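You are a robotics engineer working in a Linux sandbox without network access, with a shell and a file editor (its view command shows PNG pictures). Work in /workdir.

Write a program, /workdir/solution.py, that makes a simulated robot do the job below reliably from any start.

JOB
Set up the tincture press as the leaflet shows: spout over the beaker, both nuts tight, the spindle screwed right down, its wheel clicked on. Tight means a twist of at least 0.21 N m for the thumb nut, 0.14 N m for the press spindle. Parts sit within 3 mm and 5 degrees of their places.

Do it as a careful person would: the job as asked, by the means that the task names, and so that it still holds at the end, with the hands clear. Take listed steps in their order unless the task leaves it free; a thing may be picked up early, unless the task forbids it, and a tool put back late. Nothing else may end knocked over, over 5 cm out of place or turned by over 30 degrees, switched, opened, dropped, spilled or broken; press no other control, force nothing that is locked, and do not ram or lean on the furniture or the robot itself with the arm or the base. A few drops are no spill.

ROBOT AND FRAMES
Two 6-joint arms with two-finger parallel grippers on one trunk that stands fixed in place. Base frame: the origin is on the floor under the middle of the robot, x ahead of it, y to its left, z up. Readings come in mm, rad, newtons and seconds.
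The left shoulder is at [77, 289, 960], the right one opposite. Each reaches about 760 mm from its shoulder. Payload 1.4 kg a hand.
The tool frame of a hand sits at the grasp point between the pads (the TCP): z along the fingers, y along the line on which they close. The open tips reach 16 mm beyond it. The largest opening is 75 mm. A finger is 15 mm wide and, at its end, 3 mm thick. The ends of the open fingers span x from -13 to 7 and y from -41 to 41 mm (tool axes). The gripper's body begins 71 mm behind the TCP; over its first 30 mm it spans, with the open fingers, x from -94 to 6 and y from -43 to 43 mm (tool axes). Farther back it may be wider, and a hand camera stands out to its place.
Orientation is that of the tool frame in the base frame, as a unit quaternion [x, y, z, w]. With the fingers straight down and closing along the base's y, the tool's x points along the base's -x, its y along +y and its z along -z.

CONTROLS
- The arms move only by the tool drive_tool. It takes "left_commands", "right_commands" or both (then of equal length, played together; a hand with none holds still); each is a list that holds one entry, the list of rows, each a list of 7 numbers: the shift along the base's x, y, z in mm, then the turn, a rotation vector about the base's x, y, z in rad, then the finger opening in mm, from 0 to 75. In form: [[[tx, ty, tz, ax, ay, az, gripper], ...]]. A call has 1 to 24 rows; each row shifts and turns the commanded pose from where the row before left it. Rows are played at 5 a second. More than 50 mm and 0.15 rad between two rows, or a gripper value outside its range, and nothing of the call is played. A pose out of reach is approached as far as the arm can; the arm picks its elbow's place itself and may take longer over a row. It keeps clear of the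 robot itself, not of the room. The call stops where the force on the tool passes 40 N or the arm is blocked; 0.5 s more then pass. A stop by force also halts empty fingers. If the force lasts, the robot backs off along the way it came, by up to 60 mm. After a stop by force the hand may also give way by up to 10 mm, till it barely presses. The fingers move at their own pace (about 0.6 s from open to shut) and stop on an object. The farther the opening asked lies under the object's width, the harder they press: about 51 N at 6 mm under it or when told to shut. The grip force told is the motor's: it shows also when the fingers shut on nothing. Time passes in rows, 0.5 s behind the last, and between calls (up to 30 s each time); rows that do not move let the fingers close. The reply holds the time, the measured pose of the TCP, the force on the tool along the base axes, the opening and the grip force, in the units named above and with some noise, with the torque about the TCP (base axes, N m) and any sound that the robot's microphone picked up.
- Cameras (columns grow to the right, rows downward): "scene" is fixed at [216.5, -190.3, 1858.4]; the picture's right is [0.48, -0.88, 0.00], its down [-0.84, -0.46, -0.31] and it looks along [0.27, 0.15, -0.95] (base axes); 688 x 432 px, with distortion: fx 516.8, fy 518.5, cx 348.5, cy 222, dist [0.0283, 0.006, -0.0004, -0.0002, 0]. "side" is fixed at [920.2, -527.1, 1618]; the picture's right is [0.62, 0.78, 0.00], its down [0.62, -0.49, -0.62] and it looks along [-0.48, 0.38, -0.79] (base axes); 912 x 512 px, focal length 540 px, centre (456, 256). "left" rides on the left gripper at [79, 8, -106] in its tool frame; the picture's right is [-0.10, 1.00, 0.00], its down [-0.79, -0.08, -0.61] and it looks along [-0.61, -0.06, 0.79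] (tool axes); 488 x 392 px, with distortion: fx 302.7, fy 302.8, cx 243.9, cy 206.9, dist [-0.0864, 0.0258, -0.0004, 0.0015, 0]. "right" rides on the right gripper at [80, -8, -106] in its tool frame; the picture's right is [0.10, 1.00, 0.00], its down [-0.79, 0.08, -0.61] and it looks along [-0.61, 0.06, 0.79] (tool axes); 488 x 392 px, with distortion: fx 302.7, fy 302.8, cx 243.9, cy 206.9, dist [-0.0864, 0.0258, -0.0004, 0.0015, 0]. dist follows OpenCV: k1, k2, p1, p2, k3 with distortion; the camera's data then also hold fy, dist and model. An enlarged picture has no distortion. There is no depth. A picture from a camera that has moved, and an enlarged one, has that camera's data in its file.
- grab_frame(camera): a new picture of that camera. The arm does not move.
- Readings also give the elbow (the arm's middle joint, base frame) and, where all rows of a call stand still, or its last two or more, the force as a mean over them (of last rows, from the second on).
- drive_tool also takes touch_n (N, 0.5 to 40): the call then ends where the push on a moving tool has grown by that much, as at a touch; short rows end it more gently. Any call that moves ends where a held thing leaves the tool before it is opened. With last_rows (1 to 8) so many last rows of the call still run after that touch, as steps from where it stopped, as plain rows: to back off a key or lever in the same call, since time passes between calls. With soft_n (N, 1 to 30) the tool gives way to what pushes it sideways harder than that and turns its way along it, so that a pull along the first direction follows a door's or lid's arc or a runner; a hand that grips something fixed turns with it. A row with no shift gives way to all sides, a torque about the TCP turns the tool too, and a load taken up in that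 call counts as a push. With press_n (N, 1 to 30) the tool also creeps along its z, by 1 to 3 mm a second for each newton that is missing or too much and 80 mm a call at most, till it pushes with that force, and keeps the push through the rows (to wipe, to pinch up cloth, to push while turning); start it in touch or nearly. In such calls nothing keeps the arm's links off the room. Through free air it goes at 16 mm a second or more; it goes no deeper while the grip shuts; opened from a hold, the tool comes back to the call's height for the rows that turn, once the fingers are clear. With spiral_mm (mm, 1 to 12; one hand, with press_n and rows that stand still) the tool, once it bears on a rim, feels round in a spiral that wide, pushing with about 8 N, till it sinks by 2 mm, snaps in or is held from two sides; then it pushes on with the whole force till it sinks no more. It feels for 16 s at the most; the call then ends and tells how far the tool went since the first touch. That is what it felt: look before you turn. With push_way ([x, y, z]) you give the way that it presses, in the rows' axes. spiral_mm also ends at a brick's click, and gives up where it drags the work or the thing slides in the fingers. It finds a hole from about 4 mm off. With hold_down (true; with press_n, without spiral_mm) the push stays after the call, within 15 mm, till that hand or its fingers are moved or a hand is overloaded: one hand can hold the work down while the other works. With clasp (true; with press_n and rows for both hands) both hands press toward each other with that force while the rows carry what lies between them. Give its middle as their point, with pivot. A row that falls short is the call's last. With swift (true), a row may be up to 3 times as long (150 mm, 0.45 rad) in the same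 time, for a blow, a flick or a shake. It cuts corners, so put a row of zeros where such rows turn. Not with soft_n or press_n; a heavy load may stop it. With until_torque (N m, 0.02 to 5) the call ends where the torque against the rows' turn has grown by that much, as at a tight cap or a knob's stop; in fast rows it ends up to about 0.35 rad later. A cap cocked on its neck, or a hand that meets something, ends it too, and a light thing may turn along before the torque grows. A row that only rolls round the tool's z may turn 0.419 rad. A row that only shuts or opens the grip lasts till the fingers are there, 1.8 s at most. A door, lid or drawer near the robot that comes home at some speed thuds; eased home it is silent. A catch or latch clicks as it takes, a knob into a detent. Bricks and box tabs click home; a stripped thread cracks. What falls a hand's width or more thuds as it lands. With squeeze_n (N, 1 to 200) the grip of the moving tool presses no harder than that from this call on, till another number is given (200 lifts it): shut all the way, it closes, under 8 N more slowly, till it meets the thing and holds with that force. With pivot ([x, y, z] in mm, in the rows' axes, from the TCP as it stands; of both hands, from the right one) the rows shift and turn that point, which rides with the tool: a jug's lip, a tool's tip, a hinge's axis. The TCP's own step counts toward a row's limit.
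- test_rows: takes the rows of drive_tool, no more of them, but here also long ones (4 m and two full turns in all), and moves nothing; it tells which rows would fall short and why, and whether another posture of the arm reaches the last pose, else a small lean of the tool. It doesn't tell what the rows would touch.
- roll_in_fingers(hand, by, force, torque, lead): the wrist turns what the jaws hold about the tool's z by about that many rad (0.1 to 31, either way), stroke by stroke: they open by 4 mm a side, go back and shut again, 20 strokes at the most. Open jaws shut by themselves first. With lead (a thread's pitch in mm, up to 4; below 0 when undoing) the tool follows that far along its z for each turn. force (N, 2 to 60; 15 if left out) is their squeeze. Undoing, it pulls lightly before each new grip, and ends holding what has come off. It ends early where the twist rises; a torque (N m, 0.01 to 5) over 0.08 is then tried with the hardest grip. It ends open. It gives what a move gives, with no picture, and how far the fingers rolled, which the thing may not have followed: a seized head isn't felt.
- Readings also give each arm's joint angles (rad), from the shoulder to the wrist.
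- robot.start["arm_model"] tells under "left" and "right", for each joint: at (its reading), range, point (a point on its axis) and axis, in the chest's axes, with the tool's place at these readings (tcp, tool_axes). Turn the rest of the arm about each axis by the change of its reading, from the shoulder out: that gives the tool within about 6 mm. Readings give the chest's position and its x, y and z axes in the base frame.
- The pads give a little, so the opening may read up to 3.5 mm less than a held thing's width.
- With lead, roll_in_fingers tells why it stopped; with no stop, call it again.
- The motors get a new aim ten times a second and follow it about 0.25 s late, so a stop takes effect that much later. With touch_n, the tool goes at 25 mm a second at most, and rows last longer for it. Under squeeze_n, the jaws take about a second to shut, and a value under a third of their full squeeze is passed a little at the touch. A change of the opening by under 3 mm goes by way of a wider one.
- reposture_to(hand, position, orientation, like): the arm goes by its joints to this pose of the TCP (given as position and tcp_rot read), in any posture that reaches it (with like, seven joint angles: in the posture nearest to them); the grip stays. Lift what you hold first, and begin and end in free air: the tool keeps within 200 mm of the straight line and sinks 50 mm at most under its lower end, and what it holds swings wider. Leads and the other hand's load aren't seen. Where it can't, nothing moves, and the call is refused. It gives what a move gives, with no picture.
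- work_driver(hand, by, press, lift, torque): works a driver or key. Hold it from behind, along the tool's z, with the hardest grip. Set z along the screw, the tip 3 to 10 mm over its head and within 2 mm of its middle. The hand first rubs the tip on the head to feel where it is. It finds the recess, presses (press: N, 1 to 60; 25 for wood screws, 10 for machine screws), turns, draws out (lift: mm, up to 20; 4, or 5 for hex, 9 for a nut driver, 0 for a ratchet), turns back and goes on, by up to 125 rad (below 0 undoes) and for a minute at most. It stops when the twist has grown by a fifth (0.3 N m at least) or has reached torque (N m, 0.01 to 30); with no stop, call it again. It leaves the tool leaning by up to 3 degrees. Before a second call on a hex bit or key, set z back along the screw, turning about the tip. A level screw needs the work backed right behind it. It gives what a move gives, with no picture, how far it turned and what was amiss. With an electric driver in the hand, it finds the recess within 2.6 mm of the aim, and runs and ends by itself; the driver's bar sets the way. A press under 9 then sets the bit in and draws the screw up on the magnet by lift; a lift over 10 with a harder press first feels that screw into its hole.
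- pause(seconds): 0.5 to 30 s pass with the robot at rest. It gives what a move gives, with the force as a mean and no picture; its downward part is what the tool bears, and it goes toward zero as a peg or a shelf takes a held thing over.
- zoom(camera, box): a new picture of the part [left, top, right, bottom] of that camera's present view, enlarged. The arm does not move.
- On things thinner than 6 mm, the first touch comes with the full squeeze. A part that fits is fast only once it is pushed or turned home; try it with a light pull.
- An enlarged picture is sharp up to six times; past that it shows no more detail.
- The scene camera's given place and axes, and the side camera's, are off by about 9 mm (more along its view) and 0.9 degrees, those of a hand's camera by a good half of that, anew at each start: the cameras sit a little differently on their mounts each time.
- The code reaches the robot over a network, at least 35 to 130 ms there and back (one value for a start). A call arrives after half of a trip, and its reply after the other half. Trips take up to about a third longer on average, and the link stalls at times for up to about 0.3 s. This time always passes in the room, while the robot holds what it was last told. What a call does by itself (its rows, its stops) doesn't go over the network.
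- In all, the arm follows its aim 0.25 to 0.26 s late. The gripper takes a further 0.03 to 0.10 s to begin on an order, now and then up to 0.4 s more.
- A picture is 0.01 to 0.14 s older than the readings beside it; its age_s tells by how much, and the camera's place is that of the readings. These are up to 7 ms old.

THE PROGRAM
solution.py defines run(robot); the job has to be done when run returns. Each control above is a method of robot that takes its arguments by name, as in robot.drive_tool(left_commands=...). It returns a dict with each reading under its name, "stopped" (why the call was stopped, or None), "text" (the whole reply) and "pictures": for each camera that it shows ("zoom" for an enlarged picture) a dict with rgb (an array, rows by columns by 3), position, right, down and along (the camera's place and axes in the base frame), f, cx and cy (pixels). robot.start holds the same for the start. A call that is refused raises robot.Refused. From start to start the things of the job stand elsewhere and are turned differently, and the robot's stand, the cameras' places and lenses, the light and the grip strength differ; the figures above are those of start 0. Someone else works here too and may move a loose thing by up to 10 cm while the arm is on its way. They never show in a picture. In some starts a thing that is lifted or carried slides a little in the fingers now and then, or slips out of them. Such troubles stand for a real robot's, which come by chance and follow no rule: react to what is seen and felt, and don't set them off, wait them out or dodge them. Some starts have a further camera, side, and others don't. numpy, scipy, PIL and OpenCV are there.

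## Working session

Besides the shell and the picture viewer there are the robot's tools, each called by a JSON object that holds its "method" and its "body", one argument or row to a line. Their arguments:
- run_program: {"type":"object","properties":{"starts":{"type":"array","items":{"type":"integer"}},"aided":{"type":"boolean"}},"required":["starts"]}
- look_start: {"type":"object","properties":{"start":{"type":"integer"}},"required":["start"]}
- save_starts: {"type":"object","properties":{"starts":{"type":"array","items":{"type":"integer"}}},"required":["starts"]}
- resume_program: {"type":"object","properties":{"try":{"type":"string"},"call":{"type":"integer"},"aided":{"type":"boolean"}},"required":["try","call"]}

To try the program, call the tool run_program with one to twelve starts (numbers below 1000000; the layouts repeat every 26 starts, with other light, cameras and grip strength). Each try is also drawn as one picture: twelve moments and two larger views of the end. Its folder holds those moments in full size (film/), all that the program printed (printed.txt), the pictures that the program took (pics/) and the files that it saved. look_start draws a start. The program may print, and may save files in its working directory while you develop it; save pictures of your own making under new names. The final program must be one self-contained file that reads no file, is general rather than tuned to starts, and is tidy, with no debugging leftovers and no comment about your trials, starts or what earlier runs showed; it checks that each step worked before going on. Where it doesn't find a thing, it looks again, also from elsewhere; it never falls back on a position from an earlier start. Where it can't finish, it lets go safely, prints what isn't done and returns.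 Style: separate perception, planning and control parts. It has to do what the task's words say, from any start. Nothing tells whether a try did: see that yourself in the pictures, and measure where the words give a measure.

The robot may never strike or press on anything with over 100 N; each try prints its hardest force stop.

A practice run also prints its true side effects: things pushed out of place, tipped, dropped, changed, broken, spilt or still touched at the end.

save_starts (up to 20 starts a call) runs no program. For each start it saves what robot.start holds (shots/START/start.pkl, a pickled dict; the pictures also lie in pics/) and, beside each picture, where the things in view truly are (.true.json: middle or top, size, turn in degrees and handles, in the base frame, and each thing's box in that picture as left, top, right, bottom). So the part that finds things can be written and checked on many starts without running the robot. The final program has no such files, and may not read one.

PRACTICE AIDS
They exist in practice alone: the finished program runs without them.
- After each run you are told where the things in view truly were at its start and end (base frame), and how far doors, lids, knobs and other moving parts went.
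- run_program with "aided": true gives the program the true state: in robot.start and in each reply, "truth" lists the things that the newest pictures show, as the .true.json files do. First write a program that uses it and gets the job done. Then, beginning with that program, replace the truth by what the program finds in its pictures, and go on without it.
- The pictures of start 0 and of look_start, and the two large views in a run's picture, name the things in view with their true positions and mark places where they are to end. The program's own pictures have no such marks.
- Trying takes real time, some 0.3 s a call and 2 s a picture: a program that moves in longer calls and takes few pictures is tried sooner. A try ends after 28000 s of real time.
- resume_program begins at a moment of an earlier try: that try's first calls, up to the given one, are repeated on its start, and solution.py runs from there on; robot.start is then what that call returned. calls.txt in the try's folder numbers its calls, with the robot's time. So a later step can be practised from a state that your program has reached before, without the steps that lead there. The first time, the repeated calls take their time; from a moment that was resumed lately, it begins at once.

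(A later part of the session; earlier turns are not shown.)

```bash
cd /workdir; free -m; cat /sys/fs/cgroup/memory.max /sys/fs/cgroup/memory.peak /sys/fs/cgroup/memory.events 2>/dev/null; dmesg 2>/dev/null | tail; ls -la --time-style=full-iso runs/032_start26 runs/032_start26/pics | head -40; cat runs/032_start26/pics/007_zoom.json; cat dev/sv.py; cat src/00_head.py; cat dev/build.py
```

```text
               total        used        free      shared  buff/cache   available
Mem:            3987         365        3645          13         201        3621
Swap:              0           0           0
runs/032_start26:
total 4736
drwxr-xr-x  4 agent agent    4096 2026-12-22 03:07:10.866450587 +0000 .
drwxr-xr-x 82 agent agent    4096 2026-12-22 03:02:16.874440454 +0000 ..
-rw-r--r--  1 agent agent     211 1970-01-01 00:00:00.000000000 +0000 calls.txt
drwxr-xr-x  2 agent agent    4096 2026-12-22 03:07:10.658450580 +0000 film
-rw-r--r--  1 agent agent 1223082 1970-01-01 00:00:00.000000000 +0000 film.png
-rw-r--r--  1 agent agent     161 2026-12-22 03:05:22.502446852 +0000 log.txt
drwxr-xr-x  2 agent agent    4096 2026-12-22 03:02:50.707900974 +0000 pics
-rw-r--r--  1 agent agent       0 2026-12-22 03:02:18.438440508 +0000 printed.txt
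-rw-r--r--  1 agent agent  154179 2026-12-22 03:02:16.914907779 +0000 solution.py
-rw-r--r--  1 agent agent 3442214 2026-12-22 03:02:22.502440648 +0000 start.pkl

runs/032_start26/pics:
total 4928
drwxr-xr-x 2 agent agent   4096 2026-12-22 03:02:50.707900974 +0000 .
drwxr-xr-x 4 agent agent   4096 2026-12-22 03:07:10.866450587 +0000 ..
-rw-r--r-- 1 agent agent    276 1970-01-01 00:00:00.000000000 +0000 000_left.json
-rw-r--r-- 1 agent agent 249630 1970-01-01 00:00:00.000000000 +0000 000_left.png
-rw-r--r-- 1 agent agent    276 1970-01-01 00:00:00.000000000 +0000 000_right.json
-rw-r--r-- 1 agent agent 241330 1970-01-01 00:00:00.000000000 +0000 000_right.png
-rw-r--r-- 1 agent agent    273 1970-01-01 00:00:00.000000000 +0000 000_scene.json
-rw-r--r-- 1 agent agent 433073 1970-01-01 00:00:00.000000000 +0000 000_scene.png
-rw-r--r-- 1 agent agent    196 1970-01-01 00:00:00.000000000 +0000 000_side.json
-rw-r--r-- 1 agent agent 747779 1970-01-01 00:00:00.000000000 +0000 000_side.png
-rw-r--r-- 1 agent agent    196 1970-01-01 00:00:00.000000000 +0000 007_zoom.json
-rw-r--r-- 1 agent agent 333267 1970-01-01 00:00:00.000000000 +0000 007_zoom.png
-rw-r--r-- 1 agent agent    196 1970-01-01 00:00:00.000000000 +0000 008_zoom.json
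-rw-r--r-- 1 agent agent 363836 1970-01-01 00:00:00.000000000 +0000 008_zoom.png
-rw-r--r-- 1 agent agent    197 1970-01-01 00:00:00.000000000 +0000 009_zoom.json
-rw-r--r-- 1 agent agent 340897 1970-01-01 00:00:00.000000000 +0000 009_zoom.png
-rw-r--r-- 1 agent agent    196 1970-01-01 00:00:00.000000000 +0000 010_zoom.json
-rw-r--r-- 1 agent agent 451068 1970-01-01 00:00:00.000000000 +0000 010_zoom.png
-rw-r--r-- 1 agent agent    196 1970-01-01 00:00:00.000000000 +0000 011_zoom.json
-rw-r--r-- 1 agent agent 381849 1970-01-01 00:00:00.000000000 +0000 011_zoom.png
-rw-r--r-- 1 agent agent    196 1970-01-01 00:00:00.000000000 +0000 012_zoom.json
-rw-r--r-- 1 agent agent 352439 1970-01-01 00:00:00.000000000 +0000 012_zoom.png
-rw-r--r-- 1 agent agent    197 1970-01-01 00:00:00.000000000 +0000 013_zoom.json
-rw-r--r-- 1 agent agent 361501 1970-01-01 00:00:00.000000000 +0000 013_zoom.png
-rw-r--r-- 1 agent agent    197 1970-01-01 00:00:00.000000000 +0000 014_zoom.json
{"position": [243.3, -119.6, 1875.1], "right": [0.3031, -0.953, 0.0], "down": [-0.9257, -0.2944, -0.2376], "along": [0.2265, 0.072, -0.9714], "f": 1520.2, "cx": 969.4, "cy": 618.2, "age_s": 0.048}exec(open('/workdir/dev/ld.py').read().split("if __name__")[0]); exec(open('/workdir/dev/hcommon.py').read())
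SV=(2,3,4,6,8,9,10,12,13,14)
def mosaic(s):
    L=pickle.load(open(f'/workdir/runs/012_start{s}/log.pkl','rb'))['log']; tiles=[l for l in L if l['tag']=='tile']; truth=[l for l in L if l['tag']=='full'][0]['truth']
    area=np.array([(x,y,740) for x in (-100,1050) for y in (-750,900)],float)
    return top_view(tiles,given_camera_pose(tiles[0]),area),truth
def cached(s):
    rgb,f,c,pose,blank,b,truth,boards=pickle.load(open(f'/tmp/sv{s}.pkl','rb')); pic=Picture(rgb,f,c,pose); pic.blank=blank
    return pic,Thing('base',b),truth,[Thing('board',p) for _,p in boards]
def crop(pic,things,middle,r,k=3):
    u=pic.pixels(middle).astype(int); n=int(r*pic.scale(middle)); lo=np.maximum(u-n,0)
    sub=Picture(np.ascontiguousarray(pic.rgb[lo[1]:u[1]+n,lo[0]:u[0]+n]),pic.focal,pic.centre+.5-lo,pic.pose); return overlay(sub,things,k=k)
def fixed(s): return TH(pickle.load(open(f'/tmp/fx{s}.pkl','rb')))
def pmap(f,l):
    import multiprocessing as mp
    cv2.setNumThreads(1)
    with mp.Pool(2) as p: return p.map(f,l,1)
"""Sets up the tincture press with two arms.

Geometry    rigid motions and the shapes of the parts and of the hand
Perception  finds the parts and measures their poses by fitting their outlines to pictures
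Planning    arm model, clearance, choice of grasps, paths and the place for the base
Control     arm motions, the single skills and the job

Lengths are in mm, angles in rad; a pose is a 4 x 4 matrix in the base frame.
"""
import heapq
import itertools
from collections import Counter
from contextlib import suppress
from functools import cache, cached_property, partial

import cv2
import numpy as np
from scipy.optimize import least_squares
from scipy.spatial.transform import Rotation


class Setback(Exception):
    """A step did not work out; it may be tried again."""


class Blocked(Setback):
    """An arm was stopped by what it met."""


import sys,glob,re
final='--final' in sys.argv
src=''.join(open(f).read() for f in sorted(glob.glob('/workdir/src/*.py')))
if final:
    src=''.join(l for l in src.splitlines(True) if '#DBG' not in l).rstrip('\n')+'\n'
else:
    src+='\n'+open('/workdir/dev/dbg.py').read()
    for a in sys.argv[1:]: src+='\n'+(open(a).read() if a.endswith('.py') else a+'\n')
open('/workdir/solution.py','w').write(src); compile(src,'solution.py','exec'); print(len(src.splitlines()),'lines')
```

```bash
cd /workdir; cat src/20_vision.py
```

```text
# ======================================================================================
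# Perception: pictures and outline fitting
# ======================================================================================

DIRECTIONS = 8


def given_camera_pose(data):
    u, _, vt = np.linalg.svd(np.c_[data['right'], data['down'], data['along']])
    pose = shift(*data['position'])
    pose[:3, :3] = u @ vt
    return pose


class Picture:
    """An undistorted picture with the pose of its camera; a hand's picture also knows the fingers."""

    def __init__(self, rgb, focal, centre, pose, mount=None, opening=0.0):
        self.rgb, self.focal, self.centre, self.pose = rgb, focal, np.array(centre) - 0.5, pose
        self.mount, self.opening = mount, opening
        self.size = np.array(rgb.shape[1::-1])
        self.blank = np.zeros(rgb.shape[:2], bool)

    @cached_property
    def halved(self):
        half = Picture(cv2.resize(self.rgb, None, fx=0.5, fy=0.5, interpolation=cv2.INTER_AREA), self.focal / 2,
                       (self.centre + 0.5) / 2, self.pose, self.mount, self.opening)
        half.blank = self.blank[::2, ::2][:half.size[1], :half.size[0]]
        return half

    def move_camera(self, move):
        self.pose = self.halved.pose = move @ self.pose

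    def blank_out(self, points):
        """Leaves the hull of the points out of account."""
        if ((points - self.eye) @ self.pose[:3, 2]).min() > 20:
            hull = cv2.convexHull(self.pixels(points).clip(-1e4, 1e4).astype(np.int32))
            self.blank = cv2.fillConvexPoly(self.blank.astype(np.uint8), hull, 1) > 0

    def sees(self, thing):
        """Whether nearly all of the thing lies in the picture and outside its blanks."""
        pixels = self.pixels(apply(thing.pose, thing.shape.skin))
        x, y = pixels[self.shows(pixels)].astype(int).T
        return (~self.blank[y, x]).sum() > 0.85 * len(pixels)

    @property
    def eye(self):
        return self.pose[:3, 3]

    def pixels(self, points):
        local = (points - self.eye) @ self.pose[:3, :3]
        return local[..., :2] / np.maximum(local[..., 2:], 1.0) * self.focal + self.centre

    def shows(self, pixels, border=4):
        return ((pixels > border) & (pixels < self.size - 1 - border)).all(-1)

    def on_level(self, pixels, height):
        """Where the rays through the pixels meet a level plane."""
        flat = (np.asarray(pixels, float) - self.centre) / self.focal
        rays = np.concatenate([flat, np.ones_like(flat[..., :1])], -1) @ self.pose[:3, :3].T
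        return self.eye + rays * (height - self.eye[2]) / rays[..., 2:]

    def scale(self, point):
        """Pixels for each mm at a point."""
        return self.focal / max((point - self.eye) @ self.pose[:3, 2], 30.0)

    @cached_property
    def gradients(self):
        """Products (xx, xy, yy) of the colour gradients, in units of a just noticeable edge."""
        image = cv2.GaussianBlur(self.rgb.astype(np.float32), (0, 0), 0.8)
        gx, gy = cv2.Sobel(image, -1, 1, 0, scale=1 / 8), cv2.Sobel(image, -1, 0, 1, scale=1 / 8)
        level = cv2.GaussianBlur(image.mean(2), (0, 0), 6) + 8
        products = np.dstack([(gx * gx).sum(2), (gx * gy).sum(2), (gy * gy).sum(2)]) / level[..., None]
        products[self.blank] = 0
        grain = np.median((products[::4, ::4, 0] + products[::4, ::4, 2])[~self.blank[::4, ::4]])
        return products / np.float32(0.12 + 4 * grain)

    @cached_property
    def edge_maps(self):
        """For each direction of the normal, how well each pixel lies on such an edge (0 to 1)."""
        xx, xy, yy = cv2.split(self.gradients)
        maps = []
        for angle in np.arange(DIRECTIONS) * np.pi / DIRECTIONS:
            c, s = np.float32(np.cos(angle)), np.float32(np.sin(angle))
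            across = c * c * xx + 2 * c * s * xy + s * s * yy
            maps.append(cv2.GaussianBlur(across / (across + 1.5) * (across / (xx + yy + 1e-4)) ** 3, (0, 0), 1.2))
        return maps

    def nearest_edges(self, pixels, normals, width):
        """For each point, the distance along its normal to the best edge nearby, and that edge's weight."""
        steps = np.arange(-int(2.5 * width) - 2, int(2.5 * width) + 3, dtype=np.float32)
        where = (pixels[:, None] + steps[:, None] * normals[:, None]).astype(np.float32)
        xx, xy, yy = cv2.split(cv2.remap(self.gradients, where[..., 0], where[..., 1], cv2.INTER_LINEAR))
        c, s = normals[:, :1], normals[:, 1:]
        across = np.maximum(c * c * xx + 2 * c * s * xy + s * s * yy, 0)
        strength = np.sqrt(across)
        before, here, after = strength[:, :-2], strength[:, 1:-1], strength[:, 2:]
        peak = (here >= before) & (here > after)
        offset = steps[1:-1] + peak * 0.5 * (before - after) / np.minimum(before - 2 * here + after, -1e-6)
        quality = (across / (across + 1) * (across / (xx + yy + 1e-4)) ** 3)[:, 1:-1]
        weight = peak * quality * np.exp(-0.5 * (offset / width) ** 2)
        best = np.arange(len(pixels)), weight.argmax(1)
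        return offset[best], weight[best]


def visible_edges(picture, things, hiders=(), spacing=5.0):
    """Points and directions of those edges of the things that the picture can show."""
    points, tangents = [], []
    for thing in things:
        step = 1.5 ** round(np.log(spacing / picture.scale(place(thing.pose))) / np.log(1.5))
        p, t = thing.shape.outline(place(inverse(thing.pose), picture.eye), step)
        points.append(apply(thing.pose, p))
        tangents.append(t @ thing.pose[:3, :3].T)
    points, tangents = np.vstack(points), np.vstack(tangents)
    seen = picture.shows(picture.pixels(points))
    for thing in (*things, *hiders):
        back = inverse(thing.pose)
        seen[seen] = ~thing.shape.hides(apply(back, points[seen]), place(back, picture.eye))
    if picture.mount is not None:
        to_tool = picture.mount @ inverse(picture.pose)
        seen &= ~behind_fingers(apply(to_tool, points), picture.mount[:3, 3], picture.opening)
    return points[seen], tangents[seen]


def edge_normals(picture, points, tangents):
    pixels = picture.pixels(points)
    along = picture.pixels(points + 0.1 * tangents) - pixels
    return pixels, along[:, ::-1] * [1, -1] / (norm(along, axis=1, keepdims=True) + 1e-12)


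def moved(things, move):
    return [Thing(thing.kind, move @ thing.pose) for thing in things]


def fit(pictures, things, frame, doubt, hiders=(), widths=(6, 4, 2.5, 1.5, 1.2)):
    """The rigid motion that lays the things' edges on those of the pictures, and how well they lie (0 to 1).

    things may also hold a list for each picture. doubt holds the expected size of the three turns
    and three shifts, in the axes of frame.
    """
    prior = np.diag(1 / np.array(doubt, float) ** 2)
    groups = things if isinstance(things[0], list) else [things] * len(pictures)
    change, to_frame, score = np.eye(4), inverse(frame), 0.0
    for width in widths:
        start = frame @ change @ to_frame
        edges = [(picture, *visible_edges(picture, moved(group, start), hiders))
                 for picture, group in zip(pictures, groups)]
        edges = [entry for entry in edges if len(entry[1]) >= 8]
        if not edges:
            return np.eye(4), 0.0
        for _ in range(3):
            since = frame @ change @ to_frame @ inverse(start)
            matrix, vector, weights = prior.copy(), -prior @ as_vector(change), []
            for picture, points, tangents in edges:
                points = apply(since, points)
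                pixels, normals = edge_normals(picture, points, tangents @ since[:3, :3].T)
                offset, weight = picture.nearest_edges(pixels, normals, width)
                slope = np.c_[normals * picture.focal, -((pixels - picture.centre) * normals).sum(1)]
                slope /= ((points - picture.eye) @ picture.pose[:3, 2])[:, None]
                slope = slope @ (to_frame @ picture.pose)[:3, :3].T
                jacobian = np.c_[np.cross(apply(to_frame, points), slope), slope]
                trust = weight / (2 * width) ** 2
                matrix += jacobian.T @ (jacobian * trust[:, None])
                vector += jacobian.T @ (trust * offset)
                weights.append(weight)
            change = motion(np.linalg.solve(matrix, vector)) @ change
            score = float(np.concatenate(weights).mean())
    return frame @ change @ to_frame, score


def slide_search(picture, things, reach, hiders=(), level=True):
    """The shift (level, or across the view), up to reach mm, under which the edges match best, and that match."""
    points, tangents = visible_edges(picture, things, hiders)
    if len(points) < 8:
        return np.eye(4), 0.0
    middle = points.mean(0)
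    span = int(reach * picture.scale(middle)) + 1
    pixels, normals = edge_normals(picture, points, tangents)
    pixels = np.round(pixels).astype(int)
    turns = np.round(np.arctan2(normals[:, 1], normals[:, 0]) / np.pi * DIRECTIONS).astype(int) % DIRECTIONS
    low, high = pixels.min(0) - span, pixels.max(0) + span + 1
    start, stop = np.maximum(low, 0), np.minimum(high, picture.size)
    window = np.zeros((DIRECTIONS, *(high - low)[::-1]), np.float32)
    for k, edge_map in enumerate(picture.edge_maps):
        window[k, start[1] - low[1]:stop[1] - low[1], start[0] - low[0]:stop[0] - low[0]] = \
            edge_map[start[1]:stop[1], start[0]:stop[0]]
    total = np.zeros((2 * span + 1, 2 * span + 1), np.float32)
    for (x, y), k in zip(pixels - low - span, turns):
        total += window[k, y:y + 2 * span + 1, x:x + 2 * span + 1]
    y, x = np.unravel_index(total.argmax(), total.shape)
    if level:
        offset = picture.on_level(picture.pixels(middle) + [x - span, y - span], middle[2]) - middle
    else:
        offset = picture.pose[:3, :2] @ [x - span, y - span] / picture.scale(middle)
    return shift(*offset), float(total.max()) / len(points)


def conviction(picture, thing, hiders=(), width=1.2):
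    """How well a thing's edges lie on those of the picture, on all its sides and in all directions (0 to 1)."""
    points, tangents = visible_edges(picture, [thing], hiders)
    if len(points) < 8:
        return 0.0
    pixels, normals = edge_normals(picture, points, tangents)
    weights, ways = picture.nearest_edges(pixels, normals, width)[1], ring(0, 0, 1, 0, 0.5)[0][:, :2]
    shares = np.vstack([(ways @ normals.T) ** 4, np.maximum(ways @ (pixels - pixels.mean(0)).T, 0)]) + 1e-9
    return float(np.sqrt(weights.mean() * (shares @ weights / shares.sum(1)).min()))


def refine(picture, thing, doubt=(0.005, 0.005, 0.1, 5, 5, 2), hiders=(), widths=(4, 2.5, 1.5, 1.2)):
    """(score, thing) after fitting it to the picture."""
    move, score = fit([picture], [thing], shift(*thing.middle), doubt, hiders, widths)
    return score, Thing(thing.kind, move @ thing.pose)


def slid(picture, thing, reach, hiders=(), level=True):
    """(score, thing) after the shift that matches best."""
    move, score = slide_search(picture, [thing], reach, hiders, level)
    return score, Thing(thing.kind, move @ thing.pose)


def best_of(found):
    return max(found, key=lambda entry: entry[0])


def best_first(found):
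    return sorted(found, key=lambda entry: -entry[0])


def best_turn(picture, part, hiders):
    """The part, turned about the vertical so that the most of its edges are met; in doubt it is turned least."""
    middle, found = place(part.pose) if part.kind == 'pan' else part.middle, []
    for turn in np.radians(np.arange(-16, 17, 4) if part.kind in ('bar', *REVERSIBLE) else np.arange(-180, 180, 4)):
        score, thing = slid(picture, Thing(part.kind, turned_about(middle, turn * UP) @ part.pose), 6, hiders)
        evidence = (score - 0.1) * len(visible_edges(picture, [thing], hiders)[0])
        found.append((evidence * (1 - 0.03 * min(abs(turn), 1)), thing))
    return best_of(found)[1]


def neighbours(part, things):
    """Those of the things that may hide some of a part."""
    return [thing for thing in things if thing.kind != 'board' and norm(thing.middle - part.middle) < 300]


def locate(picture, part, things, reach):
    """(score, thing) of a loose part within reach of its supposed place among the things."""
    hiders = neighbours(part, things)
    sight = (part.middle - picture.eye) / norm(part.middle - picture.eye)
    if sight[2] > -0.55:
        return locate_by_size(picture, part, hiders, reach, sight * [1, 1, 0])
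    part = best_of(slid(picture, look, reach, hiders) for look in part.looks)[1]
    if not part.shape.symmetric or abs(part.pose[2, 2]) < 0.7:
        part = best_of(slid(picture, look, 3, hiders) for look in best_turn(picture, part, hiders).looks)[1]
    guesses = [rest(part, things, tipping=False)]
    if part.kind == 'nut' and abs(part.pose[2, 2]) > 0.7:
        guesses.append(rest(reversed_part(part), things, tipping=False))
    for x, y in ((0, 0), (5, 0), (-5, 0), (0, 5), (0, -5), (9, 0), (-9, 0), (0, 9), (0, -9)):
        pose = rest(Thing(part.kind, shift(x, y) @ part.pose), things)
        if all(norm(as_vector(inverse(other) @ pose) / [0.1, 0.1, 0.1, 99, 99, 4]) > 1 for other in guesses):
            guesses.append(pose)
    found = []
    for pose in guesses:
        thing = slid(picture, Thing(part.kind, pose), 12, hiders)[1]
        score, thing = refine(picture, thing, (0.04, 0.04, 0.1, 4, 4, 2), hiders, (6, 4, 2.5, 1.5, 1.2))
        seen, whole = (len(visible_edges(picture, [thing], others)[0]) for others in (hiders, ()))
        unrest = norm(as_vector(inverse(thing.pose) @ rest(thing, things)) / [0.3, 0.3, 99, 99, 99, 8])
        unlikely = 0.04 * min(unrest, 1) + 0.07 * (thing.pose[2, 2] < -0.7)
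        found.append((score * np.sqrt(seen / max(whole, 1)) - unlikely, thing))
    return best_of(found)


def locate_by_size(picture, part, hiders, reach, away):
    """(score, thing) of a loose part in a flat view, where only its size tells how far away it is."""
    found = []
    for depth, look in itertools.product(range(-24, 25, 8), part.looks):
        guess = slid(picture, Thing(part.kind, shift(*depth * away) @ look.pose), reach, hiders, level=False)[1]
        score, thing = refine(picture, guess, (0.04, 0.04, 0.1, 4, 4, 2), hiders, (6, 4, 2.5, 1.5, 1.2))
        found.append((score - 0.002 * norm((thing.middle - part.middle) * [1, 1, 3]), thing))
    return best_of(found)


def locate_placed(picture, part, hiders, reach=8):
    """(score, thing) of a part that sits on the press, perhaps somewhat askew."""
    looks = part.looks
    if part.kind == 'pan':
        looks = [Thing(part.kind, part.pose @ turn) for turn in spin('z', np.linspace(-0.18, 0.18, 7))]
    guesses = [part] + [slid(picture, look, reach, hiders, level=False)[1] for look in looks]
    found = [refine(picture, guess, (0.04, 0.04, 0.06, 1.5, 1.5, 2.5), hiders, (6, 4, 2.5, 1.5, 1.2))
             for guess in guesses]
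    return best_of(found) if best_of(found)[0] > found[0][0] + 0.03 else found[0]


def locate_held(picture, part, tool, hiders=(), loose=False):
    """Pose of a part between the fingers, and how well it fits; a loose one may have swung far round the pads."""
    pads = tool @ shift(z=8)
    best, swings = (part.pose, 0.0), (0.0, -0.2, 0.2, -0.45, 0.45) if loose else (0.0,)
    for swing, look in [(None, part), *itertools.product(swings, part.looks)]:
        guess = pads @ spin('y', swing or 0.0) @ inverse(pads) @ look.pose
        if swing is not None:
            guess = slide_search(picture, [Thing(part.kind, guess)], 7, hiders, level=False)[0] @ guess
        move, score = fit([picture], [Thing(part.kind, guess)], pads, (0.03, 0.06, 0.03, 2, 1.5, 2), hiders)
        if score > best[1] + (0.08 if swing else 0.01):
            best = move @ guess, score
    return best


def measure_mount(pictures, openings):
    """The camera's true pose in the tool frame from pictures of its fingers (posed in tool axes), and the match."""
    mount, mirror = pictures[0].pose, np.diag([1.0, -1.0, 1.0, 1.0])
    fingers = [[Thing('finger', side @ shift(y=opening / 2)) for side in (np.eye(4), mirror)] for opening in openings]
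    move, score = fit(pictures, fingers, mount, [0.007] * 3 + [3, 3, 8], widths=(25, 18, 12, 8, 5, 3, 2, 1.5))
    return inverse(move) @ mount, score
```

```bash
cd /workdir; cat dev/ld.py; cat dev/dbg.py; cat src/60_arm.py
```

```text
import glob,pickle,sys,os,time,json
sys.path.insert(0,'/workdir/dev')
NODBG=1
exec(''.join(open(f).read() for f in sorted(glob.glob('/workdir/src/*.py'))))
from mont import mont
np.set_printoptions(suppress=True,linewidth=200,precision=2)
class _N:
    def __getattr__(s,k): return lambda *a,**k:None
D=_N()
def rundir(r):
    return r if os.path.isdir(str(r)) else '/workdir/runs/%s'%r if os.path.isdir('/workdir/runs/%s'%r) else sorted(glob.glob('/workdir/runs/%s*'%r))[-1]
def pics(r):
    out=[]
    with open(rundir(r)+'/pics.pkl','rb') as f:
        while True:
            try: d=pickle.load(f)
            except EOFError: return out
            out.append(d)
def P(d): return Picture(cv2.imdecode(d['jpg'],1),d['focal'],d['centre'],d['pose'],d['mount'],d['opening'])
def TH(l): return [Thing(k,p) for k,p in l]
def overlay(pic,things,hiders=(),k=2,col=(0,255,255),im=None):
    if im is None: im=cv2.resize(pic.rgb,None,fx=k,fy=k,interpolation=cv2.INTER_CUBIC)
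    if things:
        u=np.round((pic.pixels(visible_edges(pic,things,hiders,spacing=4)[0])+.5)*k-.5).astype(int)
        for x,y in u: im[max(y-1,0):y+1,max(x-1,0):x+1]=col
    return im
def show(r,idx,cols=3,w=488,raw=False):
    L=pics(r); idx=[i for i in idx if i<len(L)]
    mont([overlay(P(L[i]),[] if raw else TH(L[i]['things']),TH(L[i]['hiders'])) for i in idx],cols,w,labels=['%d %s'%(i,L[i]['tag']) for i in idx])
def ck(r,n):
    st=pickle.load(open(rundir(r)+'/ck_%d.pkl'%n,'rb')); things=TH(st['things']); models={s:ArmModel(s,a[0],a[1]) for s,a in st['arms'].items()}
    return st,things,[things[i] for i in st['press']],models
if __name__=='__main__':
    a=sys.argv; show(a[1],eval(a[2]),int(a[3]) if len(a)>3 else 3,int(a[4]) if len(a)>4 else 488,len(a)>5)
import pickle, time, sys, os
class Dbg:
    def __init__(s): s.n=0; s.k=0; s.t0=time.time(); s.rec=[]; s.tr=[]; s.f=open('log.txt','w'); s.t=0; s.tc={}
    def call(s,name,args,reply):
        s.n+=1; s.args=args; s.t=reply.get('t',s.t); s.last=reply; s.tc[name]=s.tc.get(name,0)+1
        if 'truth' in reply and reply['truth']: s.truth=reply['truth']
        if reply.get('stopped'): s.p('STOP',name,reply['stopped'])
    def p(s,*a):
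        a=[np.round(x,1) if isinstance(x,np.ndarray) else ('%.2f'%x if isinstance(x,float) else x) for x in a]
        print('[%d t%.0f r%.0f]'%(s.n,s.t,time.time()-s.t0),*a,file=s.f,flush=True)
    def track(s,arm): s.tr.append((s.n,arm.side,arm.aim.copy(),arm.read.copy(),arm.force,arm.moment))
    def pic(s,tag,picture,things,hiders=(),**extra):
        s.k+=1
        d=dict(tag=tag,n=s.n,jpg=cv2.imencode('.png',picture.rgb)[1],focal=picture.focal,centre=picture.centre+.5,pose=picture.pose,mount=picture.mount,opening=picture.opening,
               things=[(t.kind,t.pose.copy()) for t in things],hiders=[(t.kind,t.pose.copy()) for t in hiders],truth=getattr(s,'truth',None),**extra)
        with open('pics.pkl','ab') as f: pickle.dump(d,f)
        return '#%d'%(s.k-1)
    def save(s,job,tag):
        st=job.state(); pickle.dump(st,open('ck_%d.pkl'%s.n,'wb')); s.p('CHECKPOINT',tag,s.n); pickle.dump(s.tr,open('track.pkl','wb'))
np.set_printoptions(suppress=True,linewidth=200)
D=Dbg() if 'NODBG' not in globals() else None
# ======================================================================================
# Control: the arms and the cameras
# ======================================================================================

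FRICTION_LAG = np.array([4.5, 13, 8, 6.5, 6.5, 5.5]) / 1000
STICK_SLIP = np.array([2, 2.5, 3.5, 3.5, 2.5, 2]) / 1000
STIFFNESS = np.array([200.0, 200.0, 200.0, 10.0, 10.0, 10.0])
WEIGHTS = {'beaker': 0.65, 'strainer': 0.2, 'pan': 0.9, 'basket': 2.0, 'pouch': 0.5, 'ram': 0.4, 'sleeve': 0.65,
           'bar': 2.0, 'nut': 0.4, 'spindle': 1.4, 'wheel': 0.6}
ROWS_A_CALL = 24
MISHAPS = 'out of reach', 'leant on something'


class Rig:
    """The robot with its two arms; every reply's readings are passed on to them."""

    def __init__(self, robot):
        self.robot = robot
        self.arms = {side: Arm(self, side, robot.start) for side in ('left', 'right')}

    def call(self, name, **arguments):
        try:
            reply = getattr(self.robot, name)(**arguments)
        except self.robot.Refused as refusal:
            raise Setback(f'{name} was refused: {refusal}') from None
        D.call(name, arguments, reply) #DBG
        for arm in self.arms.values():
            if f'{arm.side}_position' in reply:
                arm.note(reply)
        return reply

    def lens(self, camera, pose):
        """A camera's whole view from a pose, good for its geometry only."""
        data = self.robot.start['pictures'][camera]
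        return Picture(data['rgb'], data['f'], (data['cx'], data['cy']), pose)

    def zoom(self, camera, pixel, magnification):
        """An enlarged picture round a pixel of the camera's whole view."""
        size = np.array(self.robot.start['pictures'][camera]['rgb'].shape[1::-1])
        half = size / 2 / np.clip(magnification, 1, 6)
        middle = np.clip(pixel, half, size - half)
        box = [int(round(v)) for v in (*(middle - half), *(middle + half))]
        return self.call('zoom', camera=camera, box=box)['pictures']['zoom']


class Arm:
    """Moves one arm to true poses, making up for its calibrated errors and for the friction in its joints.

    load is the part that the hand holds, posed in tool axes, and grip the way in which it is held.
    """

    def __init__(self, rig, side, start):
        self.rig, self.side = rig, side
        self.nominal = ArmModel(side, 0 * USUAL_ERROR)
        self.model = ArmModel(side, USUAL_ERROR)
        self.read, self.slack, self.sounds = None, np.zeros(6), []
        self.note(start)
        self.forget_aim()
        self.opening = 75.0
        self.load = self.grip = None
        self.model.mount = inverse(self.nominal.tool(self.read)) @ given_camera_pose(start['pictures'][side])

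    def note(self, reply):
        read = np.array(reply[f'{self.side}_joint angles'], float)[[0, 1, 3, 4, 5, 6]]
        slope = self.nominal.jacobian(read)[3:]
        read += slope.T @ np.linalg.solve(slope @ slope.T + 150 ** 2 * np.eye(3),
                                          reply[f'{self.side}_position'] - place(self.nominal.tool(read)))
        if self.read is not None:
            self.slack = np.clip(self.slack + (read - self.read) / np.maximum(self.model.error[PLAY], 1e-3), -1, 1)
        self.read = read
        self.torques = self.model.load(read + self.model.error[OFFSET])
        self.width = reply[f'{self.side}_gripper_width']
        self.force = np.array(reply[f'{self.side}_contact_force'])
        self.moment = np.array(reply[f'{self.side}_moment'])

    @property
    def q(self):
        return self.read + self.model.bias(self.torques, self.slack)

    @property
    def tool(self):
        return self.model.tool(self.q)

    @property
    def held(self):
        """The load, posed in the base frame."""
        return Thing(self.load.kind, self.tool @ self.load.pose)

    def steps(self, waypoints, pace):
        """True joint angles for each row: pace mm a row at most, easing in and out."""
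        corners = np.vstack([self.q, waypoints])
        marks = np.r_[0, np.cumsum(sweep(corners[1:], corners[:-1]))]
        rows = []
        for a, b, start, stop in zip(corners, corners[1:], marks, marks[1:]):
            fine = self.model.tool(a + (b - a) * np.linspace(0, 1, 5)[:, None])
            change = as_vector(inverse(fine[:-1]) @ fine[1:])
            size = 4 * max(norm(change[:, 3:], axis=1).max(), 325 * norm(change[:, :3], axis=1).max(), 1e-3)
            done = 0.0
            while done < 1:
                here = start + done * (stop - start)
                left = marks[-1] - here
                done = min(1.0, done + min(pace, 12 + here, 4 + 0.55 * left) / size)
                rows.append(a + (b - a) * done)
        return np.array(rows)

    def follow(self, waypoints, pace=40.0):
        self.run(self.steps(waypoints, pace))

    def run(self, postures, **options):
        """Goes through true joint angles, a row for each, leading each moving joint by what friction holds it back."""
        way, mark, aims = np.zeros(6), self.q, []
        for q in postures:
            moving = abs(q - mark) > 0.002
            way, mark = np.where(moving, np.sign(q - mark), way), np.where(moving, q, mark)
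            read = q - self.model.bias(self.model.load(q), np.where(way != 0, way, self.slack))
            aims.append(np.where(way != 0, read + FRICTION_LAG * way, self.read))
        return self.command(aims, **options)

    def retrace(self, postures):
        """Goes back a little along the postures that it was going through."""
        here = sweep(postures, self.q).argmin()
        with suppress(Blocked):
            self.follow(postures[max(here - 3, 0):here + 1][::-1], 15.0)

    def forget_aim(self):
        self.aim, self.aim_known = self.read.copy(), False

    def reset_aim(self):
        """Makes the motors aim at where the arm is: a stop, a press or a new posture upsets both arms' aims."""
        for arm in self.rig.arms.values():
            arm.forget_aim()
        aim, tool = self.aim, self.nominal.tool(self.aim)
        with suppress(Setback):
            reply = self.rig.call('reposture_to', hand=self.side, position=place(tool).tolist(),
                                  orientation=Rotation.from_matrix(tool[:3, :3]).as_quat().tolist(),
                                  like=np.insert(aim, 2, 0.0).tolist())
            self.aim, self.aim_known = aim, not reply['stopped']
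        D.p('reset aim', self.aim_known, (self.read - self.aim) * 1e3) #DBG

    def droop(self, q):
        """How far the weight of the load bends the joints."""
        if self.load is None:
            return np.zeros(6)
        heights = place(self.nominal.tool(q + 1e-3 * np.eye(7, 6)), self.load.middle)[:, 2]
        return WEIGHTS[self.load.kind] * (heights[6] - heights[:6]) / STIFFNESS

    def command(self, aims, **options):
        """Sends the motors' aims. Returns False if a torque that was asked for ended the motion early."""
        if not np.isfinite(aims).all():
            raise Setback(f'the {self.side} arm does not reach')
        aims = np.clip([aim - self.droop(aim) for aim in aims], JOINT_RANGE[0] + 0.004, JOINT_RANGE[1] - 0.004)
        tools = self.nominal.tool(np.array([self.aim, *aims]))
        turns = Rotation.from_matrix(tools[1:, :3, :3] @ np.swapaxes(tools[:-1, :3, :3], 1, 2)).as_rotvec()
        rows = np.c_[np.diff(tools[:, :3, 3], axis=0), turns, np.full(len(turns), self.opening)]
        sizes = np.maximum(norm(rows[:, :3], axis=1) / 49.9, norm(turns, axis=1) / 0.1499)
        parts = np.ceil(sizes / (3 if options.get('swift') else 1) + 1e-9).astype(int)
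        rows[:, :6] /= parts[:, None]
        rows = np.repeat(rows, parts, axis=0)
        for part in np.array_split(rows, np.ceil(len(rows) / ROWS_A_CALL)):
            reply = self.drive(part.tolist(), **options)
            trouble = reply['stopped'] or next((words for words in MISHAPS if words in reply['text']), None)
            if trouble:
                D.p('TROUBLE', D.brief(reply)) #DBG
                self.reset_aim()
                if 'until_torque' in options and ('torque' in trouble or 'left the tool' in trouble):
                    return False
                raise Blocked(f'the {self.side} arm was stopped: {trouble}')
        self.aim = aims[-1]
        D.track(self) #DBG
        return True

    def drive(self, rows, **options):
        reply = self.rig.call('drive_tool', **{f'{self.side}_commands': [rows]}, **options)
        self.sounds += [line for line in reply['text'].splitlines() if line.startswith('heard')]
        if self.load and 'left the tool' in (reply['stopped'] or ''):
            kind, self.load = self.load.kind, None
            self.reset_aim()
            raise Setback(f'the {kind} has slipped out of the fingers')
        return reply

    def heard(self, word):
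        return any(word in sound for sound in self.sounds)

    def reaches(self, goal):
        return self.model.room(self.model.joints(goal[None]))[0] > 0.02

    def line(self, goal):
        """Joint angles along the straight way to a tool pose."""
        change = as_vector(inverse(self.tool) @ goal)
        tools = between(self.tool, goal, 1 + int(max(norm(change[3:]) / 12, norm(change[:3]) / 0.1)))
        if self.model.room(self.model.joints(tools)).min() < -0.1:
            raise Setback(f'the {self.side} arm does not reach')
        return self.model.nearest_joints(tools)

    def move(self, goal, pace=15.0):
        self.follow(self.line(goal), pace)

    def back_off(self):
        """Draws the hand back from what lies between its fingers."""
        for back in (35 * UP, -40 * self.tool[:3, 2], 22 * UP):
            if self.reaches(shift(*back) @ self.tool):
                return self.move(shift(*back) @ self.tool)

    def wiggle(self, goal, middle, radius, twist):
        """Circles sideways round a pose and twists about the vertical through middle, to help a part in."""
        beat = np.arange(1, ROWS_A_CALL + 1)
        size, angle = abs(np.sin(np.pi * beat / ROWS_A_CALL)) ** 0.7, beat * 2 * np.pi / 7
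        twists = shift(*middle) @ spin('z', twist * size * np.sin(beat * 2 * np.pi / 5)) @ shift(*-middle)
        self.run(self.model.joints(shift(radius * size * np.cos(angle), radius * size * np.sin(angle)) @ twists @ goal))

    def press(self, force, **options):
        """Pushes straight down with a force, then eases off."""
        self.drive([[0.0] * 6 + [self.opening]] * 12, press_n=force, push_way=[0, 0, -1], **options)
        D.p('pressed', self.force, D.brief(D.last)) #DBG
        self.reset_aim()

    def error(self, goal, point, q=None):
        """Turn and shift (base axes) from the tool to a pose, taken at a point that rides with the tool."""
        tool = self.model.tool(self.q if q is None else q)
        turn = Rotation.from_matrix(goal[:3, :3] @ np.swapaxes(tool[..., :3, :3], -1, -2)).as_rotvec()
        return np.concatenate([turn, place(goal, point) - place(tool, point)], -1)

    def fine_step(self, goal, point, weights):
        """Joint steps toward a pose. A joint that moves at all stops a little at random, so few are moved."""
        error = self.error(goal, point) * weights
        slope = (error - self.error(goal, point, self.q + 1e-4 * np.eye(6)) * weights).T / 1e-4
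        scatter = (slope ** 2).sum(0)
        best = np.inf, None
        for chosen in map(np.array, itertools.product((False, True), repeat=6)):
            step = np.zeros(6)
            columns = slope[:, chosen]
            step[chosen] = np.linalg.solve(columns.T @ columns + np.diag(0.004 * scatter[chosen]), columns.T @ error)
            cost = ((error - slope @ step) ** 2).sum() + (scatter * chosen * STICK_SLIP ** 2).sum()
            best = min(best, (cost, tuple(step)))
        return np.array(best[1])

    def settle(self, goal, point, weights, within, tries=6):
        """Nudges the tool till its weighted error is small, asking less each time; sticking joints are pushed more."""
        extra = np.zeros(6)
        for count in range(tries):
            D.p('   settle', self.error(goal, point) * [1e3, 1e3, 1e3, 1, 1, 1], norm(self.error(goal, point) * weights)) #DBG
            step = self.fine_step(goal, point, weights)
            if norm(self.error(goal, point) * weights) < within * (1 + count / 3) or not step.any():
                break
            way, before = np.sign(step), self.read
            extra *= extra * way >= 0
            step += self.model.error[PLAY] * (way - self.slack) * abs(way)
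            aim = before + step + FRICTION_LAG * way * np.minimum(0.7 + abs(step) / 0.02, 1) + extra * abs(way)
            self.command(np.linspace(before, aim, 3)[1:])
            extra += 0.0035 * way * ((self.read - before) * way < 0.3 * abs(step))

    def shoulder_step(self, q, point, drop):
        """The step of the shoulder joint alone that lowers a point of the tool by drop."""
        step = np.array([0, 1.0, 0, 0, 0, 0])
        slope = (place(self.model.tool(q), point) - place(self.model.tool(q + 1e-3 * step), point))[2] / 1e-3
        return step * drop / slope

    def sink(self, point, drop):
        """Lowers the tool by the shoulder alone: with the other joints at rest, it strays least."""
        step = self.shoulder_step(self.q, point, drop)
        first = self.read + FRICTION_LAG * np.sign(step) / 2
        self.command(np.linspace(first, self.read + step + FRICTION_LAG * np.sign(step), 5))

    def relax(self):
        """Takes the push off whatever the hand touches."""
        with suppress(Blocked):
            self.command([self.read])

    def set_fingers(self, opening, **options):
        self.opening = float(np.clip(opening, 0, 75))
        if self.drive([[0.0] * 6 + [self.opening]], **options)['stopped']:
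            self.reset_aim()

    def picture(self, point, radius):
        """A picture of the hand's camera that holds a ball round the point."""
        mount = self.model.mount
        whole = self.rig.lens(self.side, self.tool @ mount)
        data = self.rig.zoom(self.side, whole.pixels(point), whole.size[1] / 2 / (radius * whole.scale(point)))
        return Picture(data['rgb'], data['f'], (data['cx'], data['cy']), self.tool @ mount, mount, self.width)
```

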